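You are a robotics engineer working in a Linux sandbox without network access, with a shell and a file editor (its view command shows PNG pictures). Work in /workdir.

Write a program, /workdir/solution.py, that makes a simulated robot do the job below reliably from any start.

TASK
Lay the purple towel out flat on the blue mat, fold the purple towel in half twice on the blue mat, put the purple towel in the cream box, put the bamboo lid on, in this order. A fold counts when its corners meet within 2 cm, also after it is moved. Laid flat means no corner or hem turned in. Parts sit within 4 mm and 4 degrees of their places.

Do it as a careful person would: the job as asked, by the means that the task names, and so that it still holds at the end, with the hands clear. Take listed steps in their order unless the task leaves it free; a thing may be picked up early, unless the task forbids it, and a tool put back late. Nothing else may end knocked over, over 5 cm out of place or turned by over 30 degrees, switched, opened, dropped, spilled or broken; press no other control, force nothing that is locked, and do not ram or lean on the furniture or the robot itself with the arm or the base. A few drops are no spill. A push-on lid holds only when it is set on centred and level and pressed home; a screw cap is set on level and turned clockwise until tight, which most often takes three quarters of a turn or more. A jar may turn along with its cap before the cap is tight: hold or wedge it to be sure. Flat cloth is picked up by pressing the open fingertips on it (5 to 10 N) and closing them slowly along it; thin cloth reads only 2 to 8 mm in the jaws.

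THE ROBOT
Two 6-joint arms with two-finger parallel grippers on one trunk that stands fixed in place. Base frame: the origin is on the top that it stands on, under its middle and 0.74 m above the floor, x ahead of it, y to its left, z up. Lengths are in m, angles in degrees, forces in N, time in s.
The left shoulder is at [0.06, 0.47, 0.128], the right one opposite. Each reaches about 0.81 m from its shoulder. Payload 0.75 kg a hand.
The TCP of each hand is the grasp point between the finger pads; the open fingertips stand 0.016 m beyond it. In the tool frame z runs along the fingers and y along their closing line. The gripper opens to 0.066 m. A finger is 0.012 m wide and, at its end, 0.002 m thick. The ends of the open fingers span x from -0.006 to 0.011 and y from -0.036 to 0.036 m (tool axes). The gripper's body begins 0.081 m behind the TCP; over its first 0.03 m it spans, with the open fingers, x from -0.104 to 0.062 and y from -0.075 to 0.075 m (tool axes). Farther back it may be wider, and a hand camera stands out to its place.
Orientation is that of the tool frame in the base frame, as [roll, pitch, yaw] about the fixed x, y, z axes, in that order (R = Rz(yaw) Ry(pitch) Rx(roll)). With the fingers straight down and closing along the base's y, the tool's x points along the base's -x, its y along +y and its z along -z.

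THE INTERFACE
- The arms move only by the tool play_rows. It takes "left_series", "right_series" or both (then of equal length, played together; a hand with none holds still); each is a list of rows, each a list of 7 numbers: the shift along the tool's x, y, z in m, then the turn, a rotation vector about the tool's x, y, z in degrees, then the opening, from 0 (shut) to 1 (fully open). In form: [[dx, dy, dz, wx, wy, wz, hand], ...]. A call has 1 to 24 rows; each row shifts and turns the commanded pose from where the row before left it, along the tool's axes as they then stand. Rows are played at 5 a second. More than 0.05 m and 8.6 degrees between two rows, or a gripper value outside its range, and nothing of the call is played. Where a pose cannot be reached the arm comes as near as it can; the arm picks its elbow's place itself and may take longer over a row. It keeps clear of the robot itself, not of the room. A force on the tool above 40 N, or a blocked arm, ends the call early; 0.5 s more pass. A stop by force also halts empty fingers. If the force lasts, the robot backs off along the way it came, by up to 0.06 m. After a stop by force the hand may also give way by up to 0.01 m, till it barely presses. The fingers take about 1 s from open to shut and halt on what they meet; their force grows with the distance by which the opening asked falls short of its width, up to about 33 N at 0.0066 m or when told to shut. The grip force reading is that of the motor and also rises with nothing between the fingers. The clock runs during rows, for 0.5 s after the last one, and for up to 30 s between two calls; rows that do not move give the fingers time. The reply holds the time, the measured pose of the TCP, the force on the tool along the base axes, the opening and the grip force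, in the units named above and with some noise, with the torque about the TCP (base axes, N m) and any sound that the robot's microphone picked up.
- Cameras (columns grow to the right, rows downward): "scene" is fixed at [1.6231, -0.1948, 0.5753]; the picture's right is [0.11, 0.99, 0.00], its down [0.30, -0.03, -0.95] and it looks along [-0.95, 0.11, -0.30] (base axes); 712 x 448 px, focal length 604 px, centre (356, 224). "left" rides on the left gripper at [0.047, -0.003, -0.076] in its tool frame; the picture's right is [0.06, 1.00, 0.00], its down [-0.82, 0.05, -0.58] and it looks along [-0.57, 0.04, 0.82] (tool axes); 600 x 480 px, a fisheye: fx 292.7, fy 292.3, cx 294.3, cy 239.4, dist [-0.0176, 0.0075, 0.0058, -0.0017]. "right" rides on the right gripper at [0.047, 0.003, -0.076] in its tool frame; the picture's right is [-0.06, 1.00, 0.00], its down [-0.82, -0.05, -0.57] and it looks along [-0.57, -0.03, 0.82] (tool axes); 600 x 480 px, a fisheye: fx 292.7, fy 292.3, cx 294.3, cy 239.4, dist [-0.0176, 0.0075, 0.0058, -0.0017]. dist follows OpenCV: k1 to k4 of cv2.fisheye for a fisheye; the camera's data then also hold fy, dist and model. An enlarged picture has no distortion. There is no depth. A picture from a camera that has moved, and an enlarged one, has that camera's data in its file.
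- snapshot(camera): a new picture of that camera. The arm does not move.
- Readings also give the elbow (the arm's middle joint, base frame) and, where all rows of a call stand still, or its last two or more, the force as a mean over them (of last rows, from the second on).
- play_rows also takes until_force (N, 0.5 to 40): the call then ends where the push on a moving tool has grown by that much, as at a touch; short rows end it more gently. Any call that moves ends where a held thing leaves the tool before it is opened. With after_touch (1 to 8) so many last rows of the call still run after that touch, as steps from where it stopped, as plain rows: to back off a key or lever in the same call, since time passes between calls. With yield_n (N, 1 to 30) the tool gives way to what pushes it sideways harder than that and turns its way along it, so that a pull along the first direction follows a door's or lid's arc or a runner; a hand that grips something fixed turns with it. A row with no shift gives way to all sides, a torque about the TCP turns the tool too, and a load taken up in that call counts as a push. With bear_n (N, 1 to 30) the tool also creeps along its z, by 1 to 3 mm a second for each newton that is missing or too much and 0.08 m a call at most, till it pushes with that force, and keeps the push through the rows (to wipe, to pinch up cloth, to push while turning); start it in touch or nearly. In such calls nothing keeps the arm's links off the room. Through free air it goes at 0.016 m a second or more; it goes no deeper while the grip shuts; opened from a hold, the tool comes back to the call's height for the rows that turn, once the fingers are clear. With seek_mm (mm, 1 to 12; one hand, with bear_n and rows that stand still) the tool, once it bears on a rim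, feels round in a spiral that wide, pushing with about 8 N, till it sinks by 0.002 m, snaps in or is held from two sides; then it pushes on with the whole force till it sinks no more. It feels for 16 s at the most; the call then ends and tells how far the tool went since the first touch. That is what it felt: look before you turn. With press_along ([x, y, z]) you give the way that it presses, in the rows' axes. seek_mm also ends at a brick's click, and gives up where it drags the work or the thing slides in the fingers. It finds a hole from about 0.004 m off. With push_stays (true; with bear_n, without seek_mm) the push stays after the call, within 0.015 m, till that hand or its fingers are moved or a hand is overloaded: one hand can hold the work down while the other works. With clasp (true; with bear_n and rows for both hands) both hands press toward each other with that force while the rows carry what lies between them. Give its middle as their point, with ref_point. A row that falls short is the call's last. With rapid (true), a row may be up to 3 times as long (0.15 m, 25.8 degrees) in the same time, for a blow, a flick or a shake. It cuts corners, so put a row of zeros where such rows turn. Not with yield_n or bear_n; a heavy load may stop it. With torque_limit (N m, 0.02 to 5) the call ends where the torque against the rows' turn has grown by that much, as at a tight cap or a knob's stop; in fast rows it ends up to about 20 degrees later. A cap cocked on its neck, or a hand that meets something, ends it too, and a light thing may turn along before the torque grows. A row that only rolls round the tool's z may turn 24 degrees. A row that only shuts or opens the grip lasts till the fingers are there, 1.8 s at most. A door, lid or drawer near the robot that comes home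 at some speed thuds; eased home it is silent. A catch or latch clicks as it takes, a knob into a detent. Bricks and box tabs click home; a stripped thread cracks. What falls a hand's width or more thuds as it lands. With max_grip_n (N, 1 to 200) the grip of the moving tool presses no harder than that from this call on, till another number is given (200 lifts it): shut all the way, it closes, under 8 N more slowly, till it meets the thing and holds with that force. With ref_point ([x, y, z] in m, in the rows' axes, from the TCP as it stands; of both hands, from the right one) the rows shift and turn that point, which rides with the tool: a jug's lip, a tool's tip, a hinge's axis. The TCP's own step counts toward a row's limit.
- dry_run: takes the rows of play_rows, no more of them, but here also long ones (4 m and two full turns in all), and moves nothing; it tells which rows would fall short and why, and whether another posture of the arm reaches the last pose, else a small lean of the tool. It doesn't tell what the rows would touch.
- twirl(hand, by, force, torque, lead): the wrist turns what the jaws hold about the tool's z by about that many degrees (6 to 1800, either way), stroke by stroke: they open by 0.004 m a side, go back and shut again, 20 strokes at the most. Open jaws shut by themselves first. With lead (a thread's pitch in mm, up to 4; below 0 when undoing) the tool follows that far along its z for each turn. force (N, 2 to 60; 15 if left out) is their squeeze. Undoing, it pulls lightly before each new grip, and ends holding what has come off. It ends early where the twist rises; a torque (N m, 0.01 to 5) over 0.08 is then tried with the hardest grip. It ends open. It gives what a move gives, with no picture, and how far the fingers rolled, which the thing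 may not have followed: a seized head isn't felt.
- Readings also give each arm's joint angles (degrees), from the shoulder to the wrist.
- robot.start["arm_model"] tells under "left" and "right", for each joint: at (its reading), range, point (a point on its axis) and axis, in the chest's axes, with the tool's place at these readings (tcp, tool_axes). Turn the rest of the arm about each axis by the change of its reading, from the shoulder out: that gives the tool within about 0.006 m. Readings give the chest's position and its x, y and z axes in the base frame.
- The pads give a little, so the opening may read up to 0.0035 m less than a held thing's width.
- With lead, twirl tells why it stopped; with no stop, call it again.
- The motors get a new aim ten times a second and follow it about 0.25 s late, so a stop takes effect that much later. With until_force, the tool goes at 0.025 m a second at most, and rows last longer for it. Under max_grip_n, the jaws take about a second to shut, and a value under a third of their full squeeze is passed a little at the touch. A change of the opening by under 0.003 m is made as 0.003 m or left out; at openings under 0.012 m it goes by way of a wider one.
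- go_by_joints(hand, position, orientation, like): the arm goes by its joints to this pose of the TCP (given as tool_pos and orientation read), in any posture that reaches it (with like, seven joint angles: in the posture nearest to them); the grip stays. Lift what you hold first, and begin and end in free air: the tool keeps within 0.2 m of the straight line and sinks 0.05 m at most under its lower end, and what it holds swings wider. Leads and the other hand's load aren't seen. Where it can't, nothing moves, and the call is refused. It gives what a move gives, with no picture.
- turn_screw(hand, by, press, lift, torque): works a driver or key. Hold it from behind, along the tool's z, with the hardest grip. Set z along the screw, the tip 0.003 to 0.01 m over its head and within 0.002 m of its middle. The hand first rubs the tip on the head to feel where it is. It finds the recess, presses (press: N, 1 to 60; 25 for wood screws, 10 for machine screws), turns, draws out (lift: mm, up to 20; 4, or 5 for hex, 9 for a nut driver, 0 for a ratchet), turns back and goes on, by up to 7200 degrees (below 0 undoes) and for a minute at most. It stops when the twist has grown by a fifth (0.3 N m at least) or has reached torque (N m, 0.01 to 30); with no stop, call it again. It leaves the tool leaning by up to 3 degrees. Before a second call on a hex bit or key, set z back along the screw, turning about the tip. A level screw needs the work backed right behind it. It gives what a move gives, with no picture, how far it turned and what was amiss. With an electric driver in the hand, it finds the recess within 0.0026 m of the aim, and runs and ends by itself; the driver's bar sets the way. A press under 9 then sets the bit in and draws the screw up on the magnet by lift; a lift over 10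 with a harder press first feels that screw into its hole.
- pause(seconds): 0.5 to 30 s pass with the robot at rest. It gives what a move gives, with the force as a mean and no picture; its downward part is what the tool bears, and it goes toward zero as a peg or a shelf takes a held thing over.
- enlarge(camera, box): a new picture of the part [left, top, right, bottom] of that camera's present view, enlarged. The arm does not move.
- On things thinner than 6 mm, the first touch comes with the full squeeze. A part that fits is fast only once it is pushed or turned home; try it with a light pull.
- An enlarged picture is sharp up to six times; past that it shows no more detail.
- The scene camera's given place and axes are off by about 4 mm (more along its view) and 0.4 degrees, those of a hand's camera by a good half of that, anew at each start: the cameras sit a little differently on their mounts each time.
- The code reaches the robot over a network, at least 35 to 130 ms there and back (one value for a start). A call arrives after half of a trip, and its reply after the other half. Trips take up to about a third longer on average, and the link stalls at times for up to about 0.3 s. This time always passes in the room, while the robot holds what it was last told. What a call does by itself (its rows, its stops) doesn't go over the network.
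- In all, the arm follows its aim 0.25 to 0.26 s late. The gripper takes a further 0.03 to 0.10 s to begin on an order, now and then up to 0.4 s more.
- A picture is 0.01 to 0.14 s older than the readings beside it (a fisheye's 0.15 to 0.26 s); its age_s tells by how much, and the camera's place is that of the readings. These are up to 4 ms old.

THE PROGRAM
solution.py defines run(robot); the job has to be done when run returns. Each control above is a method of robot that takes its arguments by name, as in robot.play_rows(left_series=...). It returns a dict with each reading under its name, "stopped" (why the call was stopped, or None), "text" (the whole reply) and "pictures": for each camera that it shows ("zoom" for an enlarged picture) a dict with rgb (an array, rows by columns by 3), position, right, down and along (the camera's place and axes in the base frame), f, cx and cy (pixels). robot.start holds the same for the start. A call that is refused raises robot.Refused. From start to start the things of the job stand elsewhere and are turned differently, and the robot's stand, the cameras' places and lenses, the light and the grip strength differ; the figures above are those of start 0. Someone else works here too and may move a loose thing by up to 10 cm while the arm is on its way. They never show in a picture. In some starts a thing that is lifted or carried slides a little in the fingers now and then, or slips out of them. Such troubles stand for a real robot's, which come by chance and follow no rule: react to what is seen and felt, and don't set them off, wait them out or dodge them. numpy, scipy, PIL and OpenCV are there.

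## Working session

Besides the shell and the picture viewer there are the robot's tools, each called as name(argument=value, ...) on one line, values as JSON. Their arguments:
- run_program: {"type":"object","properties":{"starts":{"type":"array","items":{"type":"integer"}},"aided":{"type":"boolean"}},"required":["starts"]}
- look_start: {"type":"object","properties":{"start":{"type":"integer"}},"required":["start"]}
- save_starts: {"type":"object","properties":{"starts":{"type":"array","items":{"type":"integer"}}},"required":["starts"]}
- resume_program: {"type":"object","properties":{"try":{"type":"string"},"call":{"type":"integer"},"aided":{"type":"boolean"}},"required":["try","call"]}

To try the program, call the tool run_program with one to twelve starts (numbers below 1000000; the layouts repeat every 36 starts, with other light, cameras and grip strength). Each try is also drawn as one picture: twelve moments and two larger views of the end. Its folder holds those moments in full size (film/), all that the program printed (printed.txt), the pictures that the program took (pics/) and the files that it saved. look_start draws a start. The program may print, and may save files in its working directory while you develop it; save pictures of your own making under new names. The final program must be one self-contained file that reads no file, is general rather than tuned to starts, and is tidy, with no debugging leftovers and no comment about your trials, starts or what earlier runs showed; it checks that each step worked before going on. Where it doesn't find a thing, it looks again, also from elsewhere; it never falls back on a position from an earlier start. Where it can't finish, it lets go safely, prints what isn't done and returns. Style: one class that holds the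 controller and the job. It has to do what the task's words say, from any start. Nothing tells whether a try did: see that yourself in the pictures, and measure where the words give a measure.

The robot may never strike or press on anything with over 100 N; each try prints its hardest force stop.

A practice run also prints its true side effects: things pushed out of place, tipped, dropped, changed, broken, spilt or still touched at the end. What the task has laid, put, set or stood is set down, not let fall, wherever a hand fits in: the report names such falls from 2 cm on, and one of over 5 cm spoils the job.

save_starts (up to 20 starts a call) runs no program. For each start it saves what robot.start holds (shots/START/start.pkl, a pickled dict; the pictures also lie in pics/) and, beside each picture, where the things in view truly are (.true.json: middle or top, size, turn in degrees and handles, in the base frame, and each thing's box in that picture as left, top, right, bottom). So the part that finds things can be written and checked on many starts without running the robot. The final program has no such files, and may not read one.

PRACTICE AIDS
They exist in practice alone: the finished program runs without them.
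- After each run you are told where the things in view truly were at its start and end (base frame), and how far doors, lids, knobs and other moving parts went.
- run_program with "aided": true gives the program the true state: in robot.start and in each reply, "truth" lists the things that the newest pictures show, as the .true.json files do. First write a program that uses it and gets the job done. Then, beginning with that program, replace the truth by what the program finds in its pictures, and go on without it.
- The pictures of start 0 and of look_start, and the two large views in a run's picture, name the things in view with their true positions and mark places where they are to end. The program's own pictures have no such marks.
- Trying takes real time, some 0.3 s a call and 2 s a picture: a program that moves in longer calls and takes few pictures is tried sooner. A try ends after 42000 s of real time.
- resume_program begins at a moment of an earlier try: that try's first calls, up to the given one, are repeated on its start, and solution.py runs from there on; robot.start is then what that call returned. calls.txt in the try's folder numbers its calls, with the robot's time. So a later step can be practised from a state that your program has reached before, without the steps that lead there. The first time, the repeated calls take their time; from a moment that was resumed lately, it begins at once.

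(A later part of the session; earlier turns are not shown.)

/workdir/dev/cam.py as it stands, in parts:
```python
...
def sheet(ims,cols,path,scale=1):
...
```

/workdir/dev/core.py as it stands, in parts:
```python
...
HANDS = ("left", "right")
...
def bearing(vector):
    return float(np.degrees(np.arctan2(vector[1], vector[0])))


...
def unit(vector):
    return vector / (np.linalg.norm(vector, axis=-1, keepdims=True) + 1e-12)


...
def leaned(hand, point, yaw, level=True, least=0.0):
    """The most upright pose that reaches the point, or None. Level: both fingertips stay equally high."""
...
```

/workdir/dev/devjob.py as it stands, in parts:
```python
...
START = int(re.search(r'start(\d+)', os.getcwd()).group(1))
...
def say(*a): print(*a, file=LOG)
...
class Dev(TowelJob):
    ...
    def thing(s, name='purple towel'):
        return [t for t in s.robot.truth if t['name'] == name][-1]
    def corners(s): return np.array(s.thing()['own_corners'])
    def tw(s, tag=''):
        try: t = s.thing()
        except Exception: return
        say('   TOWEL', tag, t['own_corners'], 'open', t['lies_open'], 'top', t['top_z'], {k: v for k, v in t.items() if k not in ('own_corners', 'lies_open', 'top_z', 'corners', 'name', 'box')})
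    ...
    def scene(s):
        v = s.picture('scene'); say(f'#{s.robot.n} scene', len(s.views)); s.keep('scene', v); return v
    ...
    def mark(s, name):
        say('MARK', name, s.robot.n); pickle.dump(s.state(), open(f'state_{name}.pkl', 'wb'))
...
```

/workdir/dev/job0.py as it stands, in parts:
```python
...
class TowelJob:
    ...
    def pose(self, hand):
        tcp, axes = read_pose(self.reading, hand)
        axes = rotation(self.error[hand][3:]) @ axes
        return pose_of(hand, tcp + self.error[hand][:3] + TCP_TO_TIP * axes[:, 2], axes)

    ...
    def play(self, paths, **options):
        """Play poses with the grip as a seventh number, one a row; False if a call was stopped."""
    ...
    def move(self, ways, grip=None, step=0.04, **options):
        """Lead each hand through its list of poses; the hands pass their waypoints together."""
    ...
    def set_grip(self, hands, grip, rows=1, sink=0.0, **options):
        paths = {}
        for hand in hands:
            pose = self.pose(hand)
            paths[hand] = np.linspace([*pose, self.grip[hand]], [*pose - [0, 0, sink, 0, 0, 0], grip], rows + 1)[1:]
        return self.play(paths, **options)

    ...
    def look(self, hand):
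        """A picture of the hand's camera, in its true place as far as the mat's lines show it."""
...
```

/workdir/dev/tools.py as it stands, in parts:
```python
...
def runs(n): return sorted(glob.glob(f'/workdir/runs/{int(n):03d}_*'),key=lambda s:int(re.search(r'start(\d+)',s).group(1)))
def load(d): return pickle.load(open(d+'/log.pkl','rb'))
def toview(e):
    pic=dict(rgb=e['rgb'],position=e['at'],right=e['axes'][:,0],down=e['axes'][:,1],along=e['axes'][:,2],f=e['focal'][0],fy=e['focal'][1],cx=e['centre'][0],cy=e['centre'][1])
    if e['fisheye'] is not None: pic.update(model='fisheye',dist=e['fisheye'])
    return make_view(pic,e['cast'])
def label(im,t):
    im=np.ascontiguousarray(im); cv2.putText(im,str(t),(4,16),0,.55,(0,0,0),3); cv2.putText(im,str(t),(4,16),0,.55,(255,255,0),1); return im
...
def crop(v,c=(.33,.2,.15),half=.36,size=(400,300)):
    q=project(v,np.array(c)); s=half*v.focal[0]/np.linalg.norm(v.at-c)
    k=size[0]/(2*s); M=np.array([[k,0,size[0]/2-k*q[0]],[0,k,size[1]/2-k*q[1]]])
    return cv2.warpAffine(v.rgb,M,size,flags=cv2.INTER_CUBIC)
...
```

```bash
cd /workdir; cat > dev/e2.py <<'EOF'
def P(h,xy,z,yaw,level=False,least=0):
    p=leaned(h,np.array([xy[0],xy[1],z]),yaw,level,least)
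    assert p is not None,(h,xy,z,yaw)
    return p
def still(j,hands,grips,**k):
    return j.play({h:[[*j.pose(h),g] for g in grips] for h in hands},**k)
def pinch(j,h,xy,yaw):
    j.move({h:[P(h,xy,.09,yaw,True),P(h,xy,.05,yaw,True)]},grip=1); j.look(h)
    j.move({h:[P(h,xy,.008,yaw,True)]}); say('low',j.pose(h),xy)
    if START%2: still(j,[h],[1,1,1,1,0],bear_n=5)
    else: still(j,[h],[1,1,1,1,.8,.6,.4,0],bear_n=5)
    say('closed',j.pose(h))
    for _ in range(2):
        if j.reading[h+'_finger_force']<20: still(j,[h],[0])
    j.move({h:[P(h,xy,.04,yaw,True)]},grip=0); j.look(h); j.tw('pinched')
def experiment(j):
    j.mat=np.array([*j.thing('blue mat')['top'][:2],0]); mx,my=j.mat[:2]
    j.look('left')
    j.move({'left':[P('left',[mx,my+.22],.27,0)],'right':[P('right',[.26,-.17],.22,70)]}); j.look('left'); j.look('right')
    c=j.corners()[1]; d=unit(c[:2]-j.thing()['centre'][:2])
    pinch(j,'left',c[:2]-.025*d,bearing(d))
    j.move({'left':[P('left',[.35,.33],.3,0),P('left',[.35,.2],.47,0),P('left',[.33,.0],.48,0)]}); j.scene(); j.tw('hang')
    j.move({'left':[P('left',[.33,.02],.455,0),P('left',[.33,.17],.39,20),P('left',[.33,.28],.32,40),P('left',[.33,.38],.22,60)]},step=.03 if START<3 else .05); j.scene(); j.tw('laid'); j.mark('tail')
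    c=j.corners()[3]; d=unit(c[:2]-j.pose('left')[:2])
    j.move({'right':[P('right',c[:2]+[0,-.03],.16,80)]}); j.look('right')
    pinch(j,'right',c[:2]-.025*d,bearing(-d))
    j.move({'left':[P('left',[.3,.38],.26,90),P('left',[.15,.38],.25,90)],'right':[P('right',[.3,-.01],.2,90),P('right',[.15,-.035],.25,90)]}); j.scene(); j.tw('diag')
    j.move({h:[P(h,[.16,y],.21,90),P(h,[.28,y],.16,90),P(h,[.37,y],.09,90),P(h,[.42,y],.02,90)] for h,y in (('left',.41),('right',-.005))}); j.scene(); j.tw('diag laid'); j.mark('diag')
    j.set_grip(['left'],1)
    j.move({'left':[P('left',[.42,.44],.08,90),P('left',[.32,.3],.25,0)]}); j.look('left'); j.tw('end')
    c=j.corners(); d=-unit(unit(c[1,:2]-c[2,:2])+unit(c[3,:2]-c[2,:2]))
    pinch(j,'left',c[2,:2]-.025*d,bearing(-d)); j.mark('both')
    y0=my+.01; gap=.335
    both=lambda x,z:{'left':P('left',[x,y0+gap/2],z,-115),'right':P('right',[x,y0-gap/2],z,115)}
    way=lambda L:{h:[both(*a)[h] for a in L] for h in HANDS}
    j.move(way([(.3,.2),(.17,.3)])); j.scene(); j.tw('sheet')
    j.move(way([(.17,.26),(.29,.2),(.38,.12),(mx+.09,.04),(mx+.11,.012)])); j.scene(); j.tw('sheet laid')
    j.set_grip(HANDS,.6)
    j.move({h:[j.pose(h)+[0,0,.07,0,0,0],p] for h,p in (('left',P('left',[mx+.02,my+.1],.28,0)),('right',P('right',[.26,-.17],.22,70)))}); j.set_grip(HANDS,1); j.look('left'); j.scene(); j.tw('flat'); j.mark('flat')
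EOF
cat dev/core.py dev/job0.py dev/devjob.py dev/e2.py > solution.py
```

```text
(no output)
```

run_program(starts=[0,1,2,3,4,5], aided=true)

```text
start 0: the program ran to its end; ended at 84 s after 48 calls; force stops 0; side effects: none; picture: runs/006_start0/film.png
truly, at the start (base frame, m): purple towel middle [0.295, 0.421, 0.021], its own corners [[0.276, 0.344, 0.003], [0.411, 0.413, 0.01], [0.218, 0.506, 0.003], [0.295, 0.324, 0.047]], 31% lying open; blue mat top [0.335, 0.105, 0.0], turned 90.0 degrees; cream box top [0.322, -0.229, 0.005], turned 95.0 degrees; cream box middle [0.322, -0.229, 0.028], turned 95.0 degrees; bamboo lid middle [0.288, -0.491, 0.017], turned 91.0 degrees; mirror pan middle [0.269, 0.3, -0.172], turned 90.0 degrees
truly, at the end (base frame, m): purple towel middle [0.393, 0.094, 0.006], its own corners [[0.318, -0.121, 0.014], [0.231, 0.265, 0.003], [0.427, 0.307, 0.01], [0.416, -0.085, 0.034]], 73% lying open; blue mat top [0.335, 0.105, 0.0], turned 90.0 degrees; cream box top [0.322, -0.229, 0.005], turned 95.0 degrees; cream box middle [0.322, -0.229, 0.028], turned 95.0 degrees; bamboo lid middle [0.288, -0.491, 0.017], turned 91.0 degrees; plug-in lamp tube middle [0.242, -0.25, -0.177], turned 90.0 degrees; plug-in lamp tube middle [0.242, -0.305, -0.177], turned 90.0 degrees; tube lamp body middle [0.195, -0.005, -0.144], turned 90.0 degrees

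start 1: the program ran to its end; ended at 65 s after 44 calls; force stops 0; side effects: none; picture: runs/006_start1/film.png
truly, at the start (base frame, m): purple towel middle [0.345, 0.524, 0.027], its own corners [[0.34, 0.441, 0.003], [0.449, 0.548, 0.009], [0.229, 0.587, 0.003], [0.374, 0.431, 0.04]], 23% lying open; blue mat top [0.335, 0.155, 0.0], turned 90.0 degrees; cream box top [0.334, -0.176, 0.005], turned 92.0 degrees; cream box middle [0.334, -0.176, 0.028], turned 92.0 degrees; bamboo lid middle [0.326, -0.416, 0.017], turned 94.0 degrees
truly, at the end (base frame, m): purple towel middle [0.401, 0.137, 0.01], its own corners [[0.391, -0.043, 0.016], [0.223, 0.264, 0.003], [0.393, 0.352, 0.008], [0.465, -0.027, 0.011]], 55% lying open; blue mat top [0.335, 0.155, 0.0], turned 90.0 degrees; cream box top [0.334, -0.176, 0.005], turned 92.0 degrees; cream box middle [0.334, -0.176, 0.028], turned 92.0 degrees; bamboo lid middle [0.326, -0.416, 0.017], turned 94.0 degrees; battery cell middle [0.31, 0.313, -0.324], turned 90.0 degrees

start 2: the program ran to its end; ended at 74 s after 46 calls; force stops 0; side effects: none; picture: runs/006_start2/film.png
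truly, at the start (base frame, m): purple towel middle [0.395, 0.521, 0.026], its own corners [[0.398, 0.44, 0.003], [0.497, 0.55, 0.01], [0.282, 0.564, 0.003], [0.427, 0.432, 0.045]], 23% lying open; blue mat top [0.385, 0.155, 0.0], turned 90.0 degrees; cream box top [0.372, -0.181, 0.005], turned 96.0 degrees; cream box middle [0.372, -0.181, 0.028], turned 96.0 degrees; bamboo lid middle [0.326, -0.444, 0.017], turned 93.0 degrees
truly, at the end (base frame, m): purple towel middle [0.433, 0.139, 0.012], its own corners [[0.417, 0.023, 0.009], [0.278, 0.261, 0.003], [0.489, 0.357, 0.016], [0.373, -0.013, 0.004]], 45% lying open; blue mat top [0.385, 0.155, 0.0], turned 90.0 degrees; cream box top [0.372, -0.181, 0.005], turned 96.0 degrees; cream box middle [0.372, -0.181, 0.028], turned 96.0 degrees; bamboo lid middle [0.326, -0.444, 0.017], turned 93.0 degrees; lamp tube board middle [0.245, -0.26, -0.183], turned 90.0 degrees

start 3: the program ran to its end; ended at 26 s after 16 calls; force stops 0; side effects: tw towel is still touched; picture: runs/006_start3/film.png
truly, at the start (base frame, m): purple towel middle [0.368, 0.422, 0.026], its own corners [[0.36, 0.341, 0.003], [0.477, 0.429, 0.01], [0.269, 0.491, 0.003], [0.375, 0.32, 0.039]], 24% lying open; blue mat top [0.335, 0.055, 0.0], turned 90.0 degrees; cream box top [0.308, -0.28, 0.005], turned 98.0 degrees; cream box middle [0.308, -0.28, 0.028], turned 98.0 degrees; bamboo lid middle [0.312, -0.527, 0.017], turned 97.0 degrees; lamp cover board middle [0.195, 0.25, -0.187], turned 90.0 degrees
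truly, at the end (base frame, m): purple towel middle [0.311, 0.333, 0.082], its own corners [[0.297, 0.431, 0.009], [0.343, 0.401, 0.233], [0.327, 0.34, 0.004], [0.346, 0.161, 0.016]], 23% lying open; blue mat top [0.335, 0.055, 0.0], turned 90.0 degrees; cream box top [0.308, -0.28, 0.005], turned 98.0 degrees; cream box middle [0.308, -0.28, 0.028], turned 98.0 degrees; bamboo lid middle [0.312, -0.527, 0.017], turned 97.0 degrees; lamp cover board middle [0.195, 0.25, -0.187], turned 90.0 degrees
Traceback (most recent call last):
  File "solution.py", line 444, in run
    try: experiment(j)
         ~~~~~~~~~~^^^
  File "solution.py", line 473, in experiment
    pinch(j,'right',c[:2]-.025*d,bearing(-d))
    ~~~~~^^^^^^^^^^^^^^^^^^^^^^^^^^^^^^^^^^^^
  File "solution.py", line 455, in pinch
    j.move({h:[P(h,xy,.09,yaw,True),P(h,xy,.05,yaw,True)]},grip=1); j.look(h)
               ~^^^^^^^^^^^^^^^^^^^
  File "solution.py", line 450, in P
    assert p is not None,(h,xy,z,yaw)
           ^^^^^^^^^^^^^
AssertionError: ('right', array([0.3442, 0.1859]), 0.09, 94.06416756525513)

start 4: the program ran to its end; ended at 79 s after 48 calls; force stops 0; side effects: none; picture: runs/006_start4/film.png
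truly, at the start (base frame, m): purple towel middle [0.405, 0.376, 0.025], its own corners [[0.391, 0.301, 0.003], [0.506, 0.389, 0.012], [0.3, 0.451, 0.003], [0.422, 0.284, 0.046]], 21% lying open; blue mat top [0.385, 0.055, 0.0], turned 90.0 degrees; cream box top [0.357, -0.284, 0.005], turned 78.0 degrees; cream box middle [0.357, -0.284, 0.028], turned 78.0 degrees; bamboo lid middle [0.386, -0.536, 0.017], turned 90.0 degrees; tube lamp body middle [0.245, -0.055, -0.144], turned 90.0 degrees; plug-in lamp tube middle [0.293, -0.3, -0.177], turned 90.0 degrees
truly, at the end (base frame, m): purple towel middle [0.415, 0.034, 0.009], its own corners [[0.42, -0.148, 0.024], [0.241, 0.153, 0.003], [0.497, 0.251, 0.025], [0.36, -0.11, 0.003]], 55% lying open; blue mat top [0.385, 0.055, 0.0], turned 90.0 degrees; cream box top [0.357, -0.284, 0.005], turned 78.0 degrees; cream box middle [0.357, -0.284, 0.028], turned 78.0 degrees; bamboo lid middle [0.386, -0.536, 0.017], turned 90.0 degrees; tube lamp body middle [0.245, -0.055, -0.144], turned 90.0 degrees; plug-in lamp tube middle [0.293, -0.3, -0.177], turned 90.0 degrees; plug-in lamp tube middle [0.293, -0.355, -0.177], turned 90.0 degrees

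start 5: the program ran to its end; ended at 64 s after 44 calls; force stops 0; side effects: none; picture: runs/006_start5/film.png
truly, at the start (base frame, m): purple towel middle [0.365, 0.474, 0.026], its own corners [[0.365, 0.393, 0.003], [0.466, 0.501, 0.009], [0.253, 0.519, 0.003], [0.394, 0.383, 0.04]], 23% lying open; blue mat top [0.335, 0.105, 0.0], turned 90.0 degrees; cream box top [0.285, -0.24, 0.005], turned 84.0 degrees; cream box middle [0.285, -0.24, 0.028], turned 84.0 degrees; bamboo lid middle [0.327, -0.482, 0.017], turned 97.0 degrees
truly, at the end (base frame, m): purple towel middle [0.394, 0.074, 0.009], its own corners [[0.431, -0.107, 0.012], [0.239, 0.204, 0.003], [0.444, 0.301, 0.012], [0.308, -0.058, 0.003]], 54% lying open; blue mat top [0.335, 0.105, 0.0], turned 90.0 degrees; cream box top [0.285, -0.24, 0.005], turned 84.0 degrees; cream box middle [0.285, -0.24, 0.028], turned 84.0 degrees; bamboo lid middle [0.327, -0.482, 0.017], turned 97.0 degrees
```

```bash
cd /workdir; sed -n 4,26p runs/006_start1/log.txt | cut -c1-210; grep -h -E "^low|^closed" runs/006_start{0,5}/log.txt; python3 -c "
exec(open('dev/tools.py').read())
ims=[]
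for d in runs(6):
    V,C=load(d)
    for h in HANDS:
        print(d[-2:],h[0],' '.join(f\"{r[h+'_opening']*1000:.1f}/{r[h+'_finger_force']:.0f}\"+('*' if r['stopped'] else '') for n,k,r in C if n=='play_rows' and h+'_series' in k and r[h+'_opening']<.06))
    if d[-1] in '3': continue
    S=[e for e in V if e['name']=='scene']
    for e in S[:3]+[V[8]]+S[4:5]+[V[-2]]:
        v=toview(e)
        if e['name']=='scene': ims.append(label(crop(v,size=(290,250)),d[-2:]))
        else: ims.append(cv2.resize(v.rgb[:414,60:540],(290,250),interpolation=cv2.INTER_AREA))
sheet(ims,6,'view/a.png')
"
```

```text
#4 look right 2 True [   0.94  540.   1172.  ] [-0.  12.8 -0.6] [ 1.  -5.7  3.9] pose [ 0.262 -0.16   0.22  73.195  5.586  1.43 ]
#5 t6.9 w5 n8 |l [0.4254, 0.5415, 0.0748] [179.6, 4.5, -168.8] F[1.1, -0.1, 2.5] o0.0661 g0.1 
#6 look left 3 True [  0.89 185.   637.  ] [-0.9 -3.4  3.3] [-2.1  1.6  3.6] pose [ 0.425  0.538  0.062 14.887  2.727 -0.6  ]
#7 t8.4 w6 n2 |l [0.4269, 0.5465, 0.0225] [178.3, 2.5, -170.4] F[0.4, 0.1, 8.6] o0.0658 g0.0 
low [ 0.4261  0.5431  0.0098 13.2582  0.5235  0.0874] [0.4246 0.5424]
#8 t13.5 w50 n5 |l [0.4268, 0.5465, 0.0211] [178.3, 2.5, -170.6] F[-1.4, -0.1, 7.1] o0.0042 g25.7 
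closed [ 0.426   0.5431  0.0084 13.0585  0.5313  0.0803]
#9 t14.3 w10 n1 |l [0.4191, 0.5461, 0.0374] [178.1, 0.0, -170.6] F[0.0, 0.0, -4.8] o0.0039 g26.1 
#10 look left 4 True [  0.8  41.  283. ] [-0.2 -0.6 -0.3] [-1.5  1.7  3.5] pose [ 0.418  0.546  0.021 12.854 -2.124  0.312]
   TOWEL pinched [[0.342, 0.44, 0.003], [0.44, 0.551, 0.023], [0.229, 0.587, 0.003], [0.374, 0.434, 0.042]] open 0.22 top 0.087 {'centre': [0.342, 0.527, 0.025]}
#11 t19.4 w52 n21 |l [0.3294, 0.0105, 0.4976] [-125.5, 28.6, -170.6] F[-5.2, 8.6, -10.3] o0.0039 g25.9 
#12 scene 5
   TOWEL hang [[0.339, 0.0, 0.138], [0.36, 0.014, 0.499], [0.334, 0.033, 0.248], [0.299, 0.007, 0.037]] open 0.13 top 0.503 {'centre': [0.316, 0.005, 0.268]}
#13 t24.2 w57 n20 |l [0.3264, 0.3765, 0.227] [-179.3, 1.7, -124.3] F[7.1, -3.7, 2.5] o0.0039 g25.7 
#14 scene 6
   TOWEL laid [[0.317, 0.241, 0.005], [0.336, 0.399, 0.216], [0.338, 0.347, 0.003], [0.29, 0.106, 0.005]] open 0.36 top 0.235 {'centre': [0.294, 0.279, 0.06]}
MARK tail 14
#15 t26.4 w20 n7 |r [0.2871, 0.0579, 0.1793] [178.3, 13.3, -104.3] F[-6.2, -13.9, -3.8] o0.0661 g0.0 
#16 look right 7 True [   0.94  385.   1076.  ] [-6.6 13.7  1.5] [ 1.7 -5.9  3. ] pose [ 0.282  0.076  0.165 79.596  6.664 15.229]
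#17 t28.1 w14 n4 |r [0.2953, 0.1098, 0.066] [173.9, 17.5, -102.5] F[-7.5, -15.3, -2.0] o0.0661 g0.1 
#18 look right 8 True [   0.89  370.   1161.  ] [-7.8 14.2  1.6] [ 1.9 -6.3  3.4] pose [ 0.288  0.13   0.053 82.894  2.618 20.263]
#19 t29.5 w12 n2 |r [0.2984, 0.1124, 0.0247] [174.0, 15.4, -102.5] F[-7.1, -14.2, 2.0] o0.0661 g0.0 
low [ 0.2913  0.1316  0.0111 82.6533  2.4562 18.1781] [0.2933 0.1308]
low [ 0.3862  0.4167  0.0091 -4.2797 -0.1672 -0.1863] [0.3861 0.4147]
closed [ 0.3872  0.4103  0.0074 -4.2005  0.4198 -0.4283]
low [ 0.2682  0.0954  0.0074 78.5688  1.6342  8.0405] [0.269  0.0955]
closed [ 0.2741  0.0963  0.0065 78.2698  2.179   8.4558]
low [  0.2386   0.2712   0.0083 -12.5956   0.1357  -0.1425] [0.2374 0.2697]
closed [  0.2381   0.266    0.0037 -12.4168   0.4802  -0.934 ]
low [ 0.4436  0.4946  0.0098 14.9602  0.0956  0.1853] [0.4418 0.4945]
closed [ 0.4445  0.494   0.0092 14.9669  0.4177 -0.2461]
low [ 0.3078  0.1563  0.0182 83.1966  3.55   27.0727] [0.308  0.1538]
closed [ 0.2968  0.1607  0.0185 83.8348  3.1212 27.3693]
low [  0.2628   0.2755   0.0073 -47.4563   0.0951   0.0426] [0.2641 0.2747]
closed [  0.2599   0.2731   0.0058 -47.4563  -0.0523  -0.0927]
t0 l 7.0/6 7.0/6 7.0/7 3.6/33 3.4/34 3.2/33 3.2/33 3.2/33 5.8/5 5.8/4 5.8/5 5.6/4 5.4/4 5.4/4 39.4/0 39.4/0
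t0 r 8.2/24 7.2/21 7.0/21 7.0/20 6.4/19 6.2/18 39.2/0 39.2/0
t1 l 4.2/26 3.9/26 3.9/26 3.9/26 3.9/26 3.9/26 4.2/26 3.9/26 3.6/26 3.6/26 39.8/0 39.8/0
t1 r 9.0/26 8.7/26 8.4/26 7.6/23 7.6/23 7.6/23 39.5/0 39.5/0
t2 l 7.5/6 7.5/6 7.5/6 4.4/12 3.9/33 3.6/33 3.6/33 3.6/33 3.4/33 3.4/33 3.4/33 3.4/33 39.5/0 39.5/0
t2 r 6.8/21 4.4/33 4.2/33 4.2/33 4.2/33 3.9/33 40.0/0 40.0/0
t3 l 4.2/32 4.0/33 3.7/33 3.6/33
t3 r 
t4 l 5.9/5 5.9/5 5.9/5 2.9/33 2.6/33 2.6/33 2.6/33 2.6/33 5.6/4 5.6/3 5.6/3 3.4/33 3.2/33 3.2/32 39.3/0 39.3/0
t4 r 6.4/33 6.2/33 6.1/33 6.0/33 5.9/33 5.9/32 39.8/0 39.8/0
t5 l 4.2/33 3.8/33 3.8/34 3.6/32 3.6/33 3.6/33 3.2/33 3.2/34 3.2/33 3.2/33 40.0/0 40.0/0
t5 r 6.0/22 5.6/20 4.6/33 4.6/33 4.4/33 4.4/33 39.4/0 39.4/0
```

View /workdir/view/a.png

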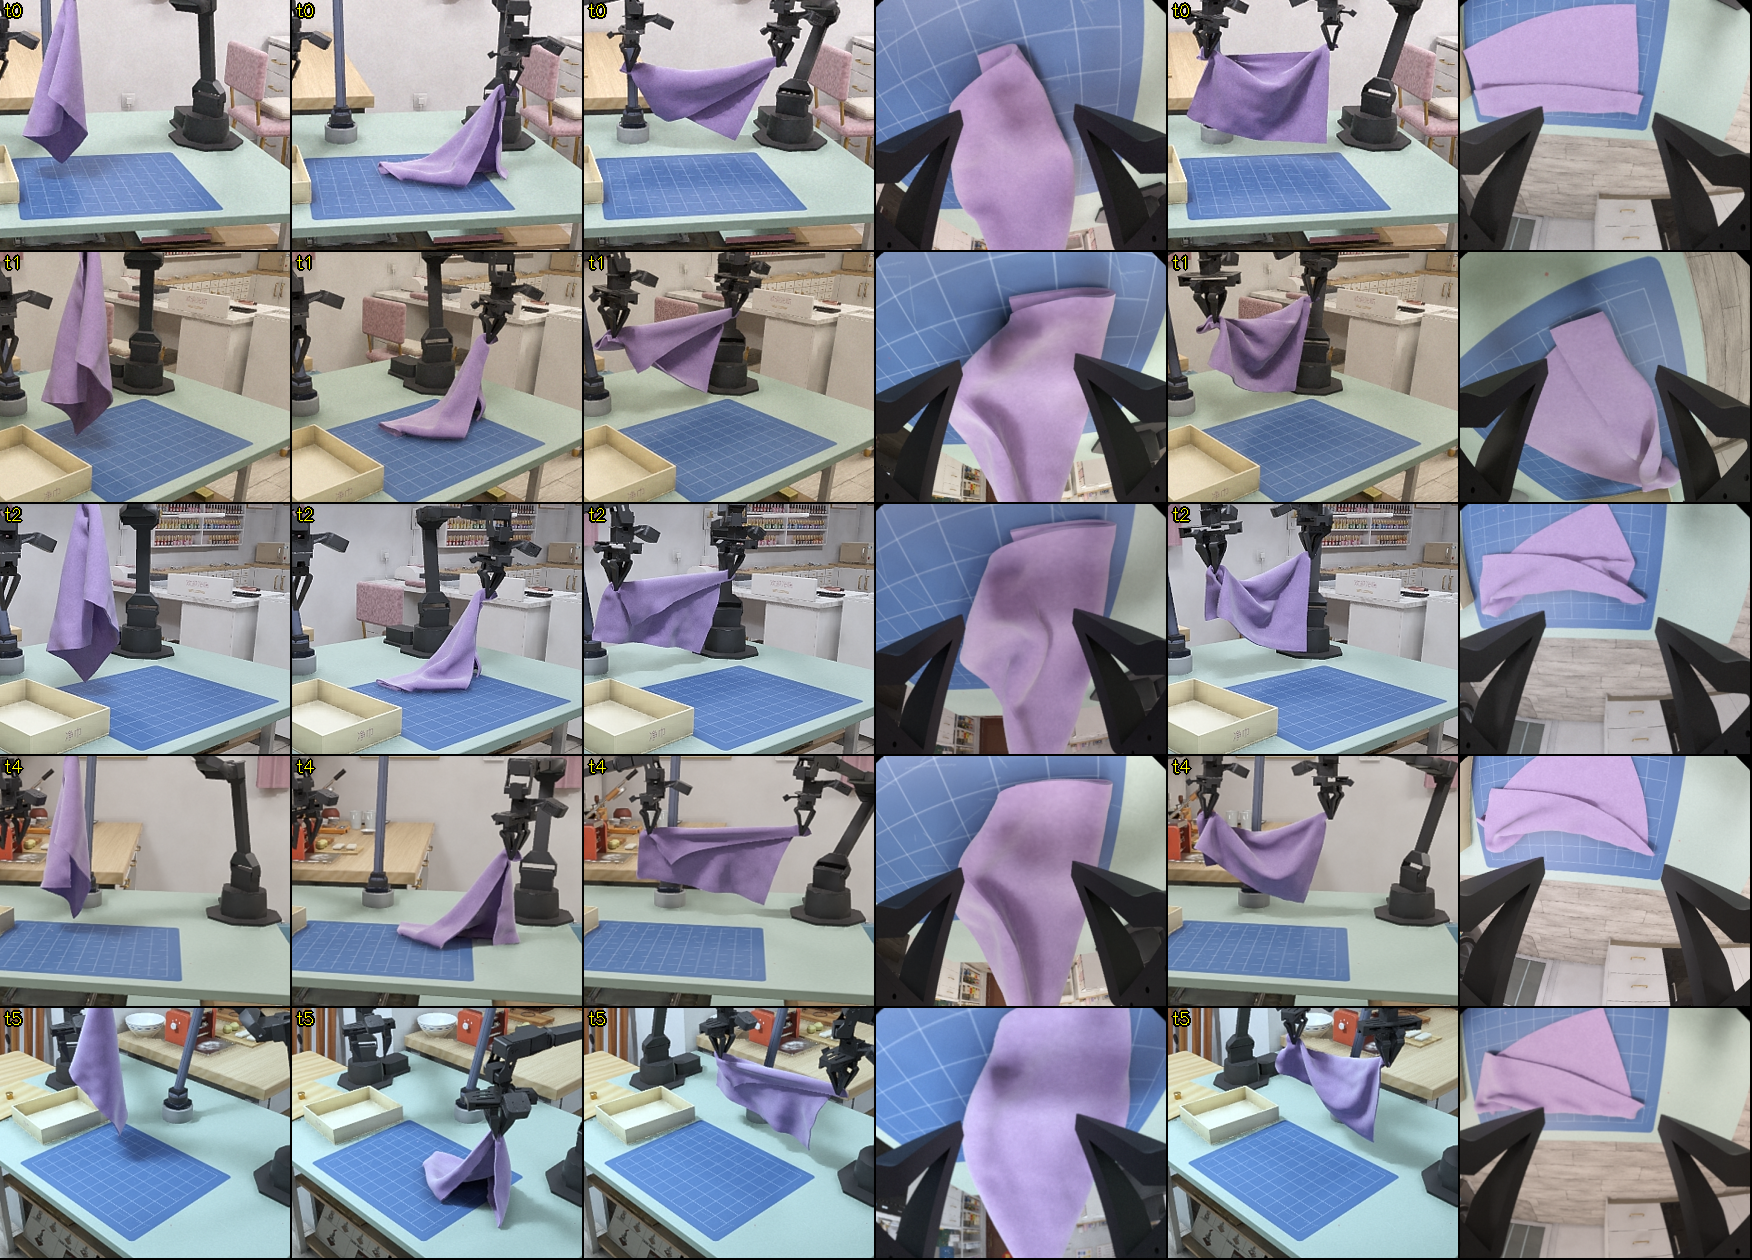

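```bash
cd /workdir; ls; ls dev runs | head -80; cat dev/core.py
```

```text
dev
pics
runs
shots
solution.py
start0
view
dev:
awb.py
base.py
cam.py
colstat.py
core.py
devjob.py
e1.py
e2.py
e_cal.py
fit0.py
job0.py
t_fit.py
t_tips.py
tools.py

runs:
003_start0
004_start0
004_start3
004_start5
005_start0
005_start1
005_start2
005_start3
005_start4
005_start5
005_start6
005_start9
006_start0
006_start1
006_start2
006_start3
006_start4
006_start5
from types import SimpleNamespace

import cv2
import numpy as np
from scipy.optimize import least_squares
from scipy.spatial.transform import Rotation

HANDS = ("left", "right")
SHOULDER = {"left": np.array([0.06, 0.47, 0.128]), "right": np.array([0.06, -0.47, 0.128])}
UPPER_ARM, FOREARM, WRIST_TO_TCP, TCP_TO_TIP = 0.3059, 0.3, 0.2, 0.016
FULL_OPENING = 0.066
FINGER_CORNER = (0.0075, 0.034)
FINGERS_DOWN = np.diag([-1.0, 1.0, -1.0])

MAT_HALF = np.array([0.185, 0.23])
GRID_HALF, GRID_STEP = np.array([0.16, 0.2]), 0.04
TABLE_TINT = np.array([-0.075, -0.035])


# ---------------------------------------------------------------- geometry
# A hand's pose is [x, y, z, yaw, lean_x, lean_y]: the point between its fingertips, the heading
# of its camera (the jaws close across it), and how far the fingers are swung toward +x and +y.

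def rotation(vector):
    return Rotation.from_rotvec(np.asarray(vector, float)).as_matrix()


def turn(degrees):
    return rotation([0, 0, np.radians(degrees)])


def heading(degrees):
    return np.array([np.cos(np.radians(degrees)), np.sin(np.radians(degrees))])


def bearing(vector):
    return float(np.degrees(np.arctan2(vector[1], vector[0])))


def wrap(degrees, period=360.0):
    return (degrees + period / 2) % period - period / 2


def unit(vector):
    return vector / (np.linalg.norm(vector, axis=-1, keepdims=True) + 1e-12)


def across(vector):
    return np.array([-vector[1], vector[0]])


def axes_of(pose):
    return rotation(np.radians([pose[5], -pose[4], 0])) @ turn(pose[3]) @ FINGERS_DOWN


def pose_of(hand, tip, axes):
    lean = unit(axes[:2, 2]) * np.degrees(np.arccos(np.clip(-axes[2, 2], -1, 1)))
    upright = rotation(np.radians([lean[1], -lean[0], 0])).T @ axes
    arm = bearing(tip - SHOULDER[hand])
    return np.array([*tip, arm + wrap(bearing(-upright[:, 0]) - arm), *lean])


def within_reach(hand, pose):
    """Whether the arm gets to the pose with some room to spare in every joint."""
    axes = axes_of(pose)
    wrist = pose[:3] - (WRIST_TO_TCP + TCP_TO_TIP) * axes[:, 2] - SHOULDER[hand]
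    span = np.linalg.norm(wrist)
    if not 0.2 < span < 0.588:
        return False
    rise = np.arcsin(wrist[2] / span)
    upper = rise + np.arccos((UPPER_ARM**2 + span**2 - FOREARM**2) / (2 * UPPER_ARM * span))
    fore = rise - np.arccos((FOREARM**2 + span**2 - UPPER_ARM**2) / (2 * FOREARM * span))
    local = (turn(bearing(wrist)) @ rotation([0, -fore, 0])).T @ axes
    bend = np.degrees(np.arccos(np.clip(local[0, 2], -1, 1)))
    roll = np.degrees(np.arctan2(local[0, 1], -local[0, 0]))
    return bool(np.degrees(upper) > 13 and 12 < bend < 119 and abs(roll) < 166)


def leaned(hand, point, yaw, level=True, least=0.0):
    """The most upright pose that reaches the point, or None. Level: both fingertips stay equally high."""
    out = unit(np.asarray(point[:2]) - SHOULDER[hand][:2])
    yaw = bearing(out) + wrap(yaw - bearing(out))
    way = heading(yaw) * np.sign(heading(yaw) @ out + 1e-9) if level else out
    for lean in np.arange(least, 35 if level else 95, 2.0):
        pose = np.array([*point, yaw, *(way * lean)])
        if within_reach(hand, pose):
            return pose
    return None


# ---------------------------------------------------------------- pictures

def make_view(picture, cast=(0.0, 0.0)):
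    """A picture with its camera, its log brightness and its red and blue tints against green."""
    u, _, vt = np.linalg.svd(np.array([picture["right"], picture["down"], picture["along"]]).T)
    logs = np.log(cv2.GaussianBlur(picture["rgb"].astype(np.float32), (0, 0), 1.0) + 4)
    return SimpleNamespace(
        rgb=picture["rgb"], at=np.array(picture["position"], float), axes=u @ vt,
        focal=np.array([picture["f"], picture.get("fy", picture["f"])]),
        centre=np.array([picture["cx"], picture["cy"]]),
        fisheye=np.array(picture["dist"]) if picture.get("model") == "fisheye" else None,
        light=logs[..., 1], red=logs[..., 0] - logs[..., 1] - np.float32(cast[0]),
        blue=logs[..., 2] - logs[..., 1] - np.float32(cast[1]))


def lens_gain(view, angle):
    return np.polyval([*view.fisheye[::-1], 1.0], np.minimum(angle**2, 2.5))


def project(view, points):
    local = (np.asarray(points, float) - view.at) @ view.axes
    if view.fisheye is None:
        return local[..., :2] / np.maximum(local[..., 2:], 1e-6) * view.focal + view.centre
    angle = np.arctan2(np.linalg.norm(local[..., :2], axis=-1, keepdims=True), local[..., 2:])
    return unit(local[..., :2]) * angle * lens_gain(view, angle) * view.focal + view.centre


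def rays(view, pixels):
    flat = (np.asarray(pixels, float) - view.centre) / view.focal
    if view.fisheye is None:
        return unit(np.concatenate([flat, np.ones_like(flat[..., :1])], -1)) @ view.axes.T
    angle = radius = np.linalg.norm(flat, axis=-1, keepdims=True)
    for _ in range(4):
        angle = radius / lens_gain(view, angle)
    return np.concatenate([unit(flat) * np.sin(angle), np.cos(angle)], -1) @ view.axes.T


def on_level(view, pixels, height=0.0):
    """Where the pixels' rays meet a level plane (x, y)."""
    ray = rays(view, pixels)
    return view.at[:2] + ray[..., :2] * (height - view.at[2]) / np.minimum(ray[..., 2:], -1e-3)


def sample(image, pixels):
    """The image's values at an array of pixels; 0 outside it."""
    pixels = np.asarray(pixels, np.float32)
    flat = pixels.reshape(-1, 2)
    rows = np.zeros((len(flat) // 1024 + 1, 1024, 2), np.float32)
    rows.reshape(-1, 2)[:len(flat)] = flat
    values = cv2.remap(image.astype(np.float32), rows, None, cv2.INTER_LINEAR)
    return values.reshape(-1, *image.shape[2:])[:len(flat)].reshape(*pixels.shape[:-1], *image.shape[2:])


def morph(mask, operation, size):
    disc = cv2.getStructuringElement(cv2.MORPH_ELLIPSE, (size, size))
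    return cv2.morphologyEx(mask.astype(np.uint8), operation, disc) > 0


def lit(view, share):
    return view.light > np.percentile(view.light[::4, ::4], 95) + np.log(share)


def mat_mask(view):
    mask = (view.blue - view.red > 0.15) & (view.red < 0.1 * view.blue) & (view.blue > 0.06) & lit(view, 0.3)
    return morph(morph(mask, cv2.MORPH_CLOSE, 3), cv2.MORPH_OPEN, 5)


def table_mask(view):
    mask = np.hypot(view.red - TABLE_TINT[0], view.blue - TABLE_TINT[1]) < 0.05
    return morph(mask & lit(view, 0.45), cv2.MORPH_OPEN, 3)


def towel_mask(view):
    mask = (view.red > 0.03) & (view.red > 0.17 * view.blue) & (view.blue > 0.07) & (view.red + view.blue > 0.15)
    bright = view.light + view.blue > np.percentile(view.light[::4, ::4], 95) + np.log(0.42)
    return morph(mask & bright, cv2.MORPH_OPEN, 3)


def colour_cast(view):
    """How far this camera's rendering of the table top lies from the table's own tint."""
    x, y = np.meshgrid(np.arange(0.05, 0.55, 0.006), np.arange(-0.6, 0.6, 0.006))
    pixels = project(view, np.stack([x, y, 0 * x], -1))
    tints = sample(np.dstack([view.red, view.blue]), pixels)[sample(lit(view, 0.55), pixels) > 0.99]
    tint = TABLE_TINT
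    for radius in (0.09, 0.06, 0.04, 0.03):
        near = tints[np.linalg.norm(tints - tint, axis=1) < radius]
        if len(near) < 100:
            return np.zeros(2)
        tint = np.median(near, axis=0)
    return tint - TABLE_TINT


def crests(response, normal, where):
    """Sub-pixel maxima of a response along its normals: rows of x, y, normal x, normal y."""
    y, x = np.nonzero(where)
    at, normal = np.stack([x, y], -1), normal[y, x]
    before, here, after = sample(response, at - normal), response[y, x], sample(response, at + normal)
    shift = 0.5 * (before - after) / np.minimum(before - 2 * here + after, -1e-9)
    return np.hstack([at + normal * shift[:, None], normal])[(here >= before) & (here > after)]


def edges(image, where, least):
    slope = np.dstack([cv2.Sobel(image, -1, 1, 0), cv2.Sobel(image, -1, 0, 1)]) / 8
    size = np.linalg.norm(slope, axis=-1)
    return crests(size, unit(slope), where & (size > least))


def mat_marks(view):
    """Points on the mat's outline and on its printed lines."""
    mat = mat_mask(view)
    grey = view.rgb[..., 0].astype(np.float32) + view.rgb[..., 1]
    border = morph(mat, cv2.MORPH_DILATE, 9) & morph(table_mask(view), cv2.MORPH_DILATE, 9)
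    outline = edges(cv2.GaussianBlur(grey, (0, 0), 1.2), border, 8)
    smooth = cv2.GaussianBlur(np.log(grey + 8), (0, 0), 1.5)
    xx, xy, yy = (cv2.Sobel(smooth, -1, *order) / 4 for order in ((2, 0), (1, 1), (0, 2)))
    ridge, angle = np.hypot((xx - yy) / 2, xy) - (xx + yy) / 2, 0.5 * np.arctan2(-2 * xy, yy - xx)
    inside = morph(mat, cv2.MORPH_ERODE, 9) & (ridge > 0.006)
    return outline, crests(ridge, np.dstack([np.cos(angle), np.sin(angle)]), inside)


def thin(rows, most):
    return rows[::len(rows) // most + 1]


def move_view(view, pivot, error):
    """The view with its camera shifted by error[:3] and turned about the pivot by error[3:]."""
    spin = rotation(error[3:6])
    return SimpleNamespace(**{**vars(view), "at": pivot + error[:3] + spin @ (view.at - pivot), "axes": spin @ view.axes})


def fit_to_mat(view, pivot, guess, mat, spread=(0.003, 0.02)):
    """The camera's error (shift, turn about the pivot) that puts the mat's lines in their places, or None."""
    outline, lines = mat_marks(view)
    marks = np.vstack([thin(outline, 400), thin(lines, 1200)])
    printed = np.arange(len(marks)) >= len(thin(outline, 400))
    to_mat = turn(mat[2]).T
    seen = move_view(view, pivot, guess)
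    spot = (on_level(seen, marks[:, :2]) - mat[:2]) @ to_mat[:2, :2].T
    along = marks[:, :2] + marks[:, [3, 2]] * [-1, 1]
    run = unit((on_level(seen, along) - mat[:2]) @ to_mat[:2, :2].T - spot)
    keep = (np.abs(spot) < MAT_HALF + 0.05).all(1) & (np.abs(run).max(1) > 0.95) & (rays(seen, marks[:, :2])[:, 2] < -0.3)
    if keep.sum() < 120:
        return None
    ray, printed = rays(view, marks[keep, :2]), printed[keep]
    sheet = unit(np.cross(ray, rays(view, along[keep])))
    fixed = np.abs(run[keep]).argmin(1)
    index = np.arange(len(ray))
    scale = np.repeat(spread, 3)

    def slant(spin):
        misses = (sheet @ (to_mat @ rotation(spin)).T)[index, 1 - fixed]
        return np.concatenate([misses / 0.05, (spin - guess[3:]) / scale[3:]])

    def misses(error):
        spin = rotation(error[3:])
        eye = to_mat @ (pivot + error[:3] + spin @ (view.at - pivot) - [*mat[:2], 0])
        way = ray @ (to_mat @ spin).T
        side, down = way[index, fixed], np.minimum(way[:, 2], -1e-3)
        place = eye[fixed] - side * eye[2] / down
        line = np.clip(np.round(place / GRID_STEP) * GRID_STEP, -GRID_HALF[fixed], GRID_HALF[fixed])
        offset = np.where(printed, line, np.sign(place) * MAT_HALF[fixed]) - eye[fixed]
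        return (side * eye[2] + down * offset) / np.hypot(offset, eye[2]) * view.focal[0]

    def cost(error, width):
        miss = misses(error) / width
        return np.concatenate([np.sign(miss) * np.sqrt(np.log1p(miss**2)) / 2, (error - guess) / scale])

    results = []
    upright = np.concatenate([guess[:3], least_squares(slant, guess[3:], loss="soft_l1", x_scale=0.01).x])
    swing = GRID_STEP / max(pivot[2], 0.15)
    for start in [guess, upright] + [upright + [0, 0, 0, a * swing, b * swing, 0] for a, b in ((.6, 0), (-.6, 0), (0, .6), (0, -.6))]:
        error = start
        for width in (6.0, 2.0, 0.8):
            error = least_squares(cost, error, args=(width,), x_scale=scale, max_nfev=12, ftol=1e-3).x
        good = np.abs(misses(error)) < 1.2
        if np.linalg.norm(error[:3]) < 0.018 and np.linalg.norm(error[3:]) < 0.2:
            results.append((good.mean(), min((good & (fixed == 0)).sum(), (good & (fixed == 1)).sum()), error))
            if good.mean() > 0.7:
                break
    share, weaker, error = max(results, key=lambda result: result[0], default=(0, 0, None))
    view.fit = (share, weaker, len(ray))
    return error if share > 0.5 and weaker > 30 else None


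def mount_shift(view, tcp, axes):
    """The camera's true place against its given one (tool axes), from the open fingers' outer corners."""
    corners = np.array([[FINGER_CORNER[0], side * FINGER_CORNER[1], TCP_TO_TIP] for side in (-1, 1)])
    expected = project(view, tcp + corners @ axes.T)
    dark = ~lit(view, 0.48) & (np.hypot(view.red, view.blue) < 0.16)
    count, labels = cv2.connectedComponents(morph(dark, cv2.MORPH_OPEN, 3).astype(np.uint8))
    found = []
    for side, pixel in zip((-1, 1), expected):
        x, y = (pixel + [side * 55, 55]).astype(int)
        rows, columns = np.nonzero(labels == max(np.bincount(labels[y - 15:y + 15, x - 15:x + 15].ravel(), minlength=2)[1:].argmax() + 1, 1))
        points = np.stack([columns, rows], -1)
        points = points[np.linalg.norm(points - pixel, axis=1) < 50]
        if len(points) < 200:
            return None
        found.append(points[np.argsort(points @ [side * 0.6, 0.8])[:4]].mean(0))
    sight = rays(view, np.array(found)) @ axes
    eye = (view.at - tcp) @ axes
    normal = np.eye(3) - sight[:, :, None] * sight[:, None, :]
    shift = np.linalg.solve(normal.sum(0), np.einsum("nij,nj->i", normal, corners - eye))
    miss = np.abs(np.einsum("nij,nj->ni", normal, corners - eye - shift)).max()
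    view.miss = miss
    return shift if miss < 0.0012 and np.linalg.norm(shift) < 0.012 else None
```

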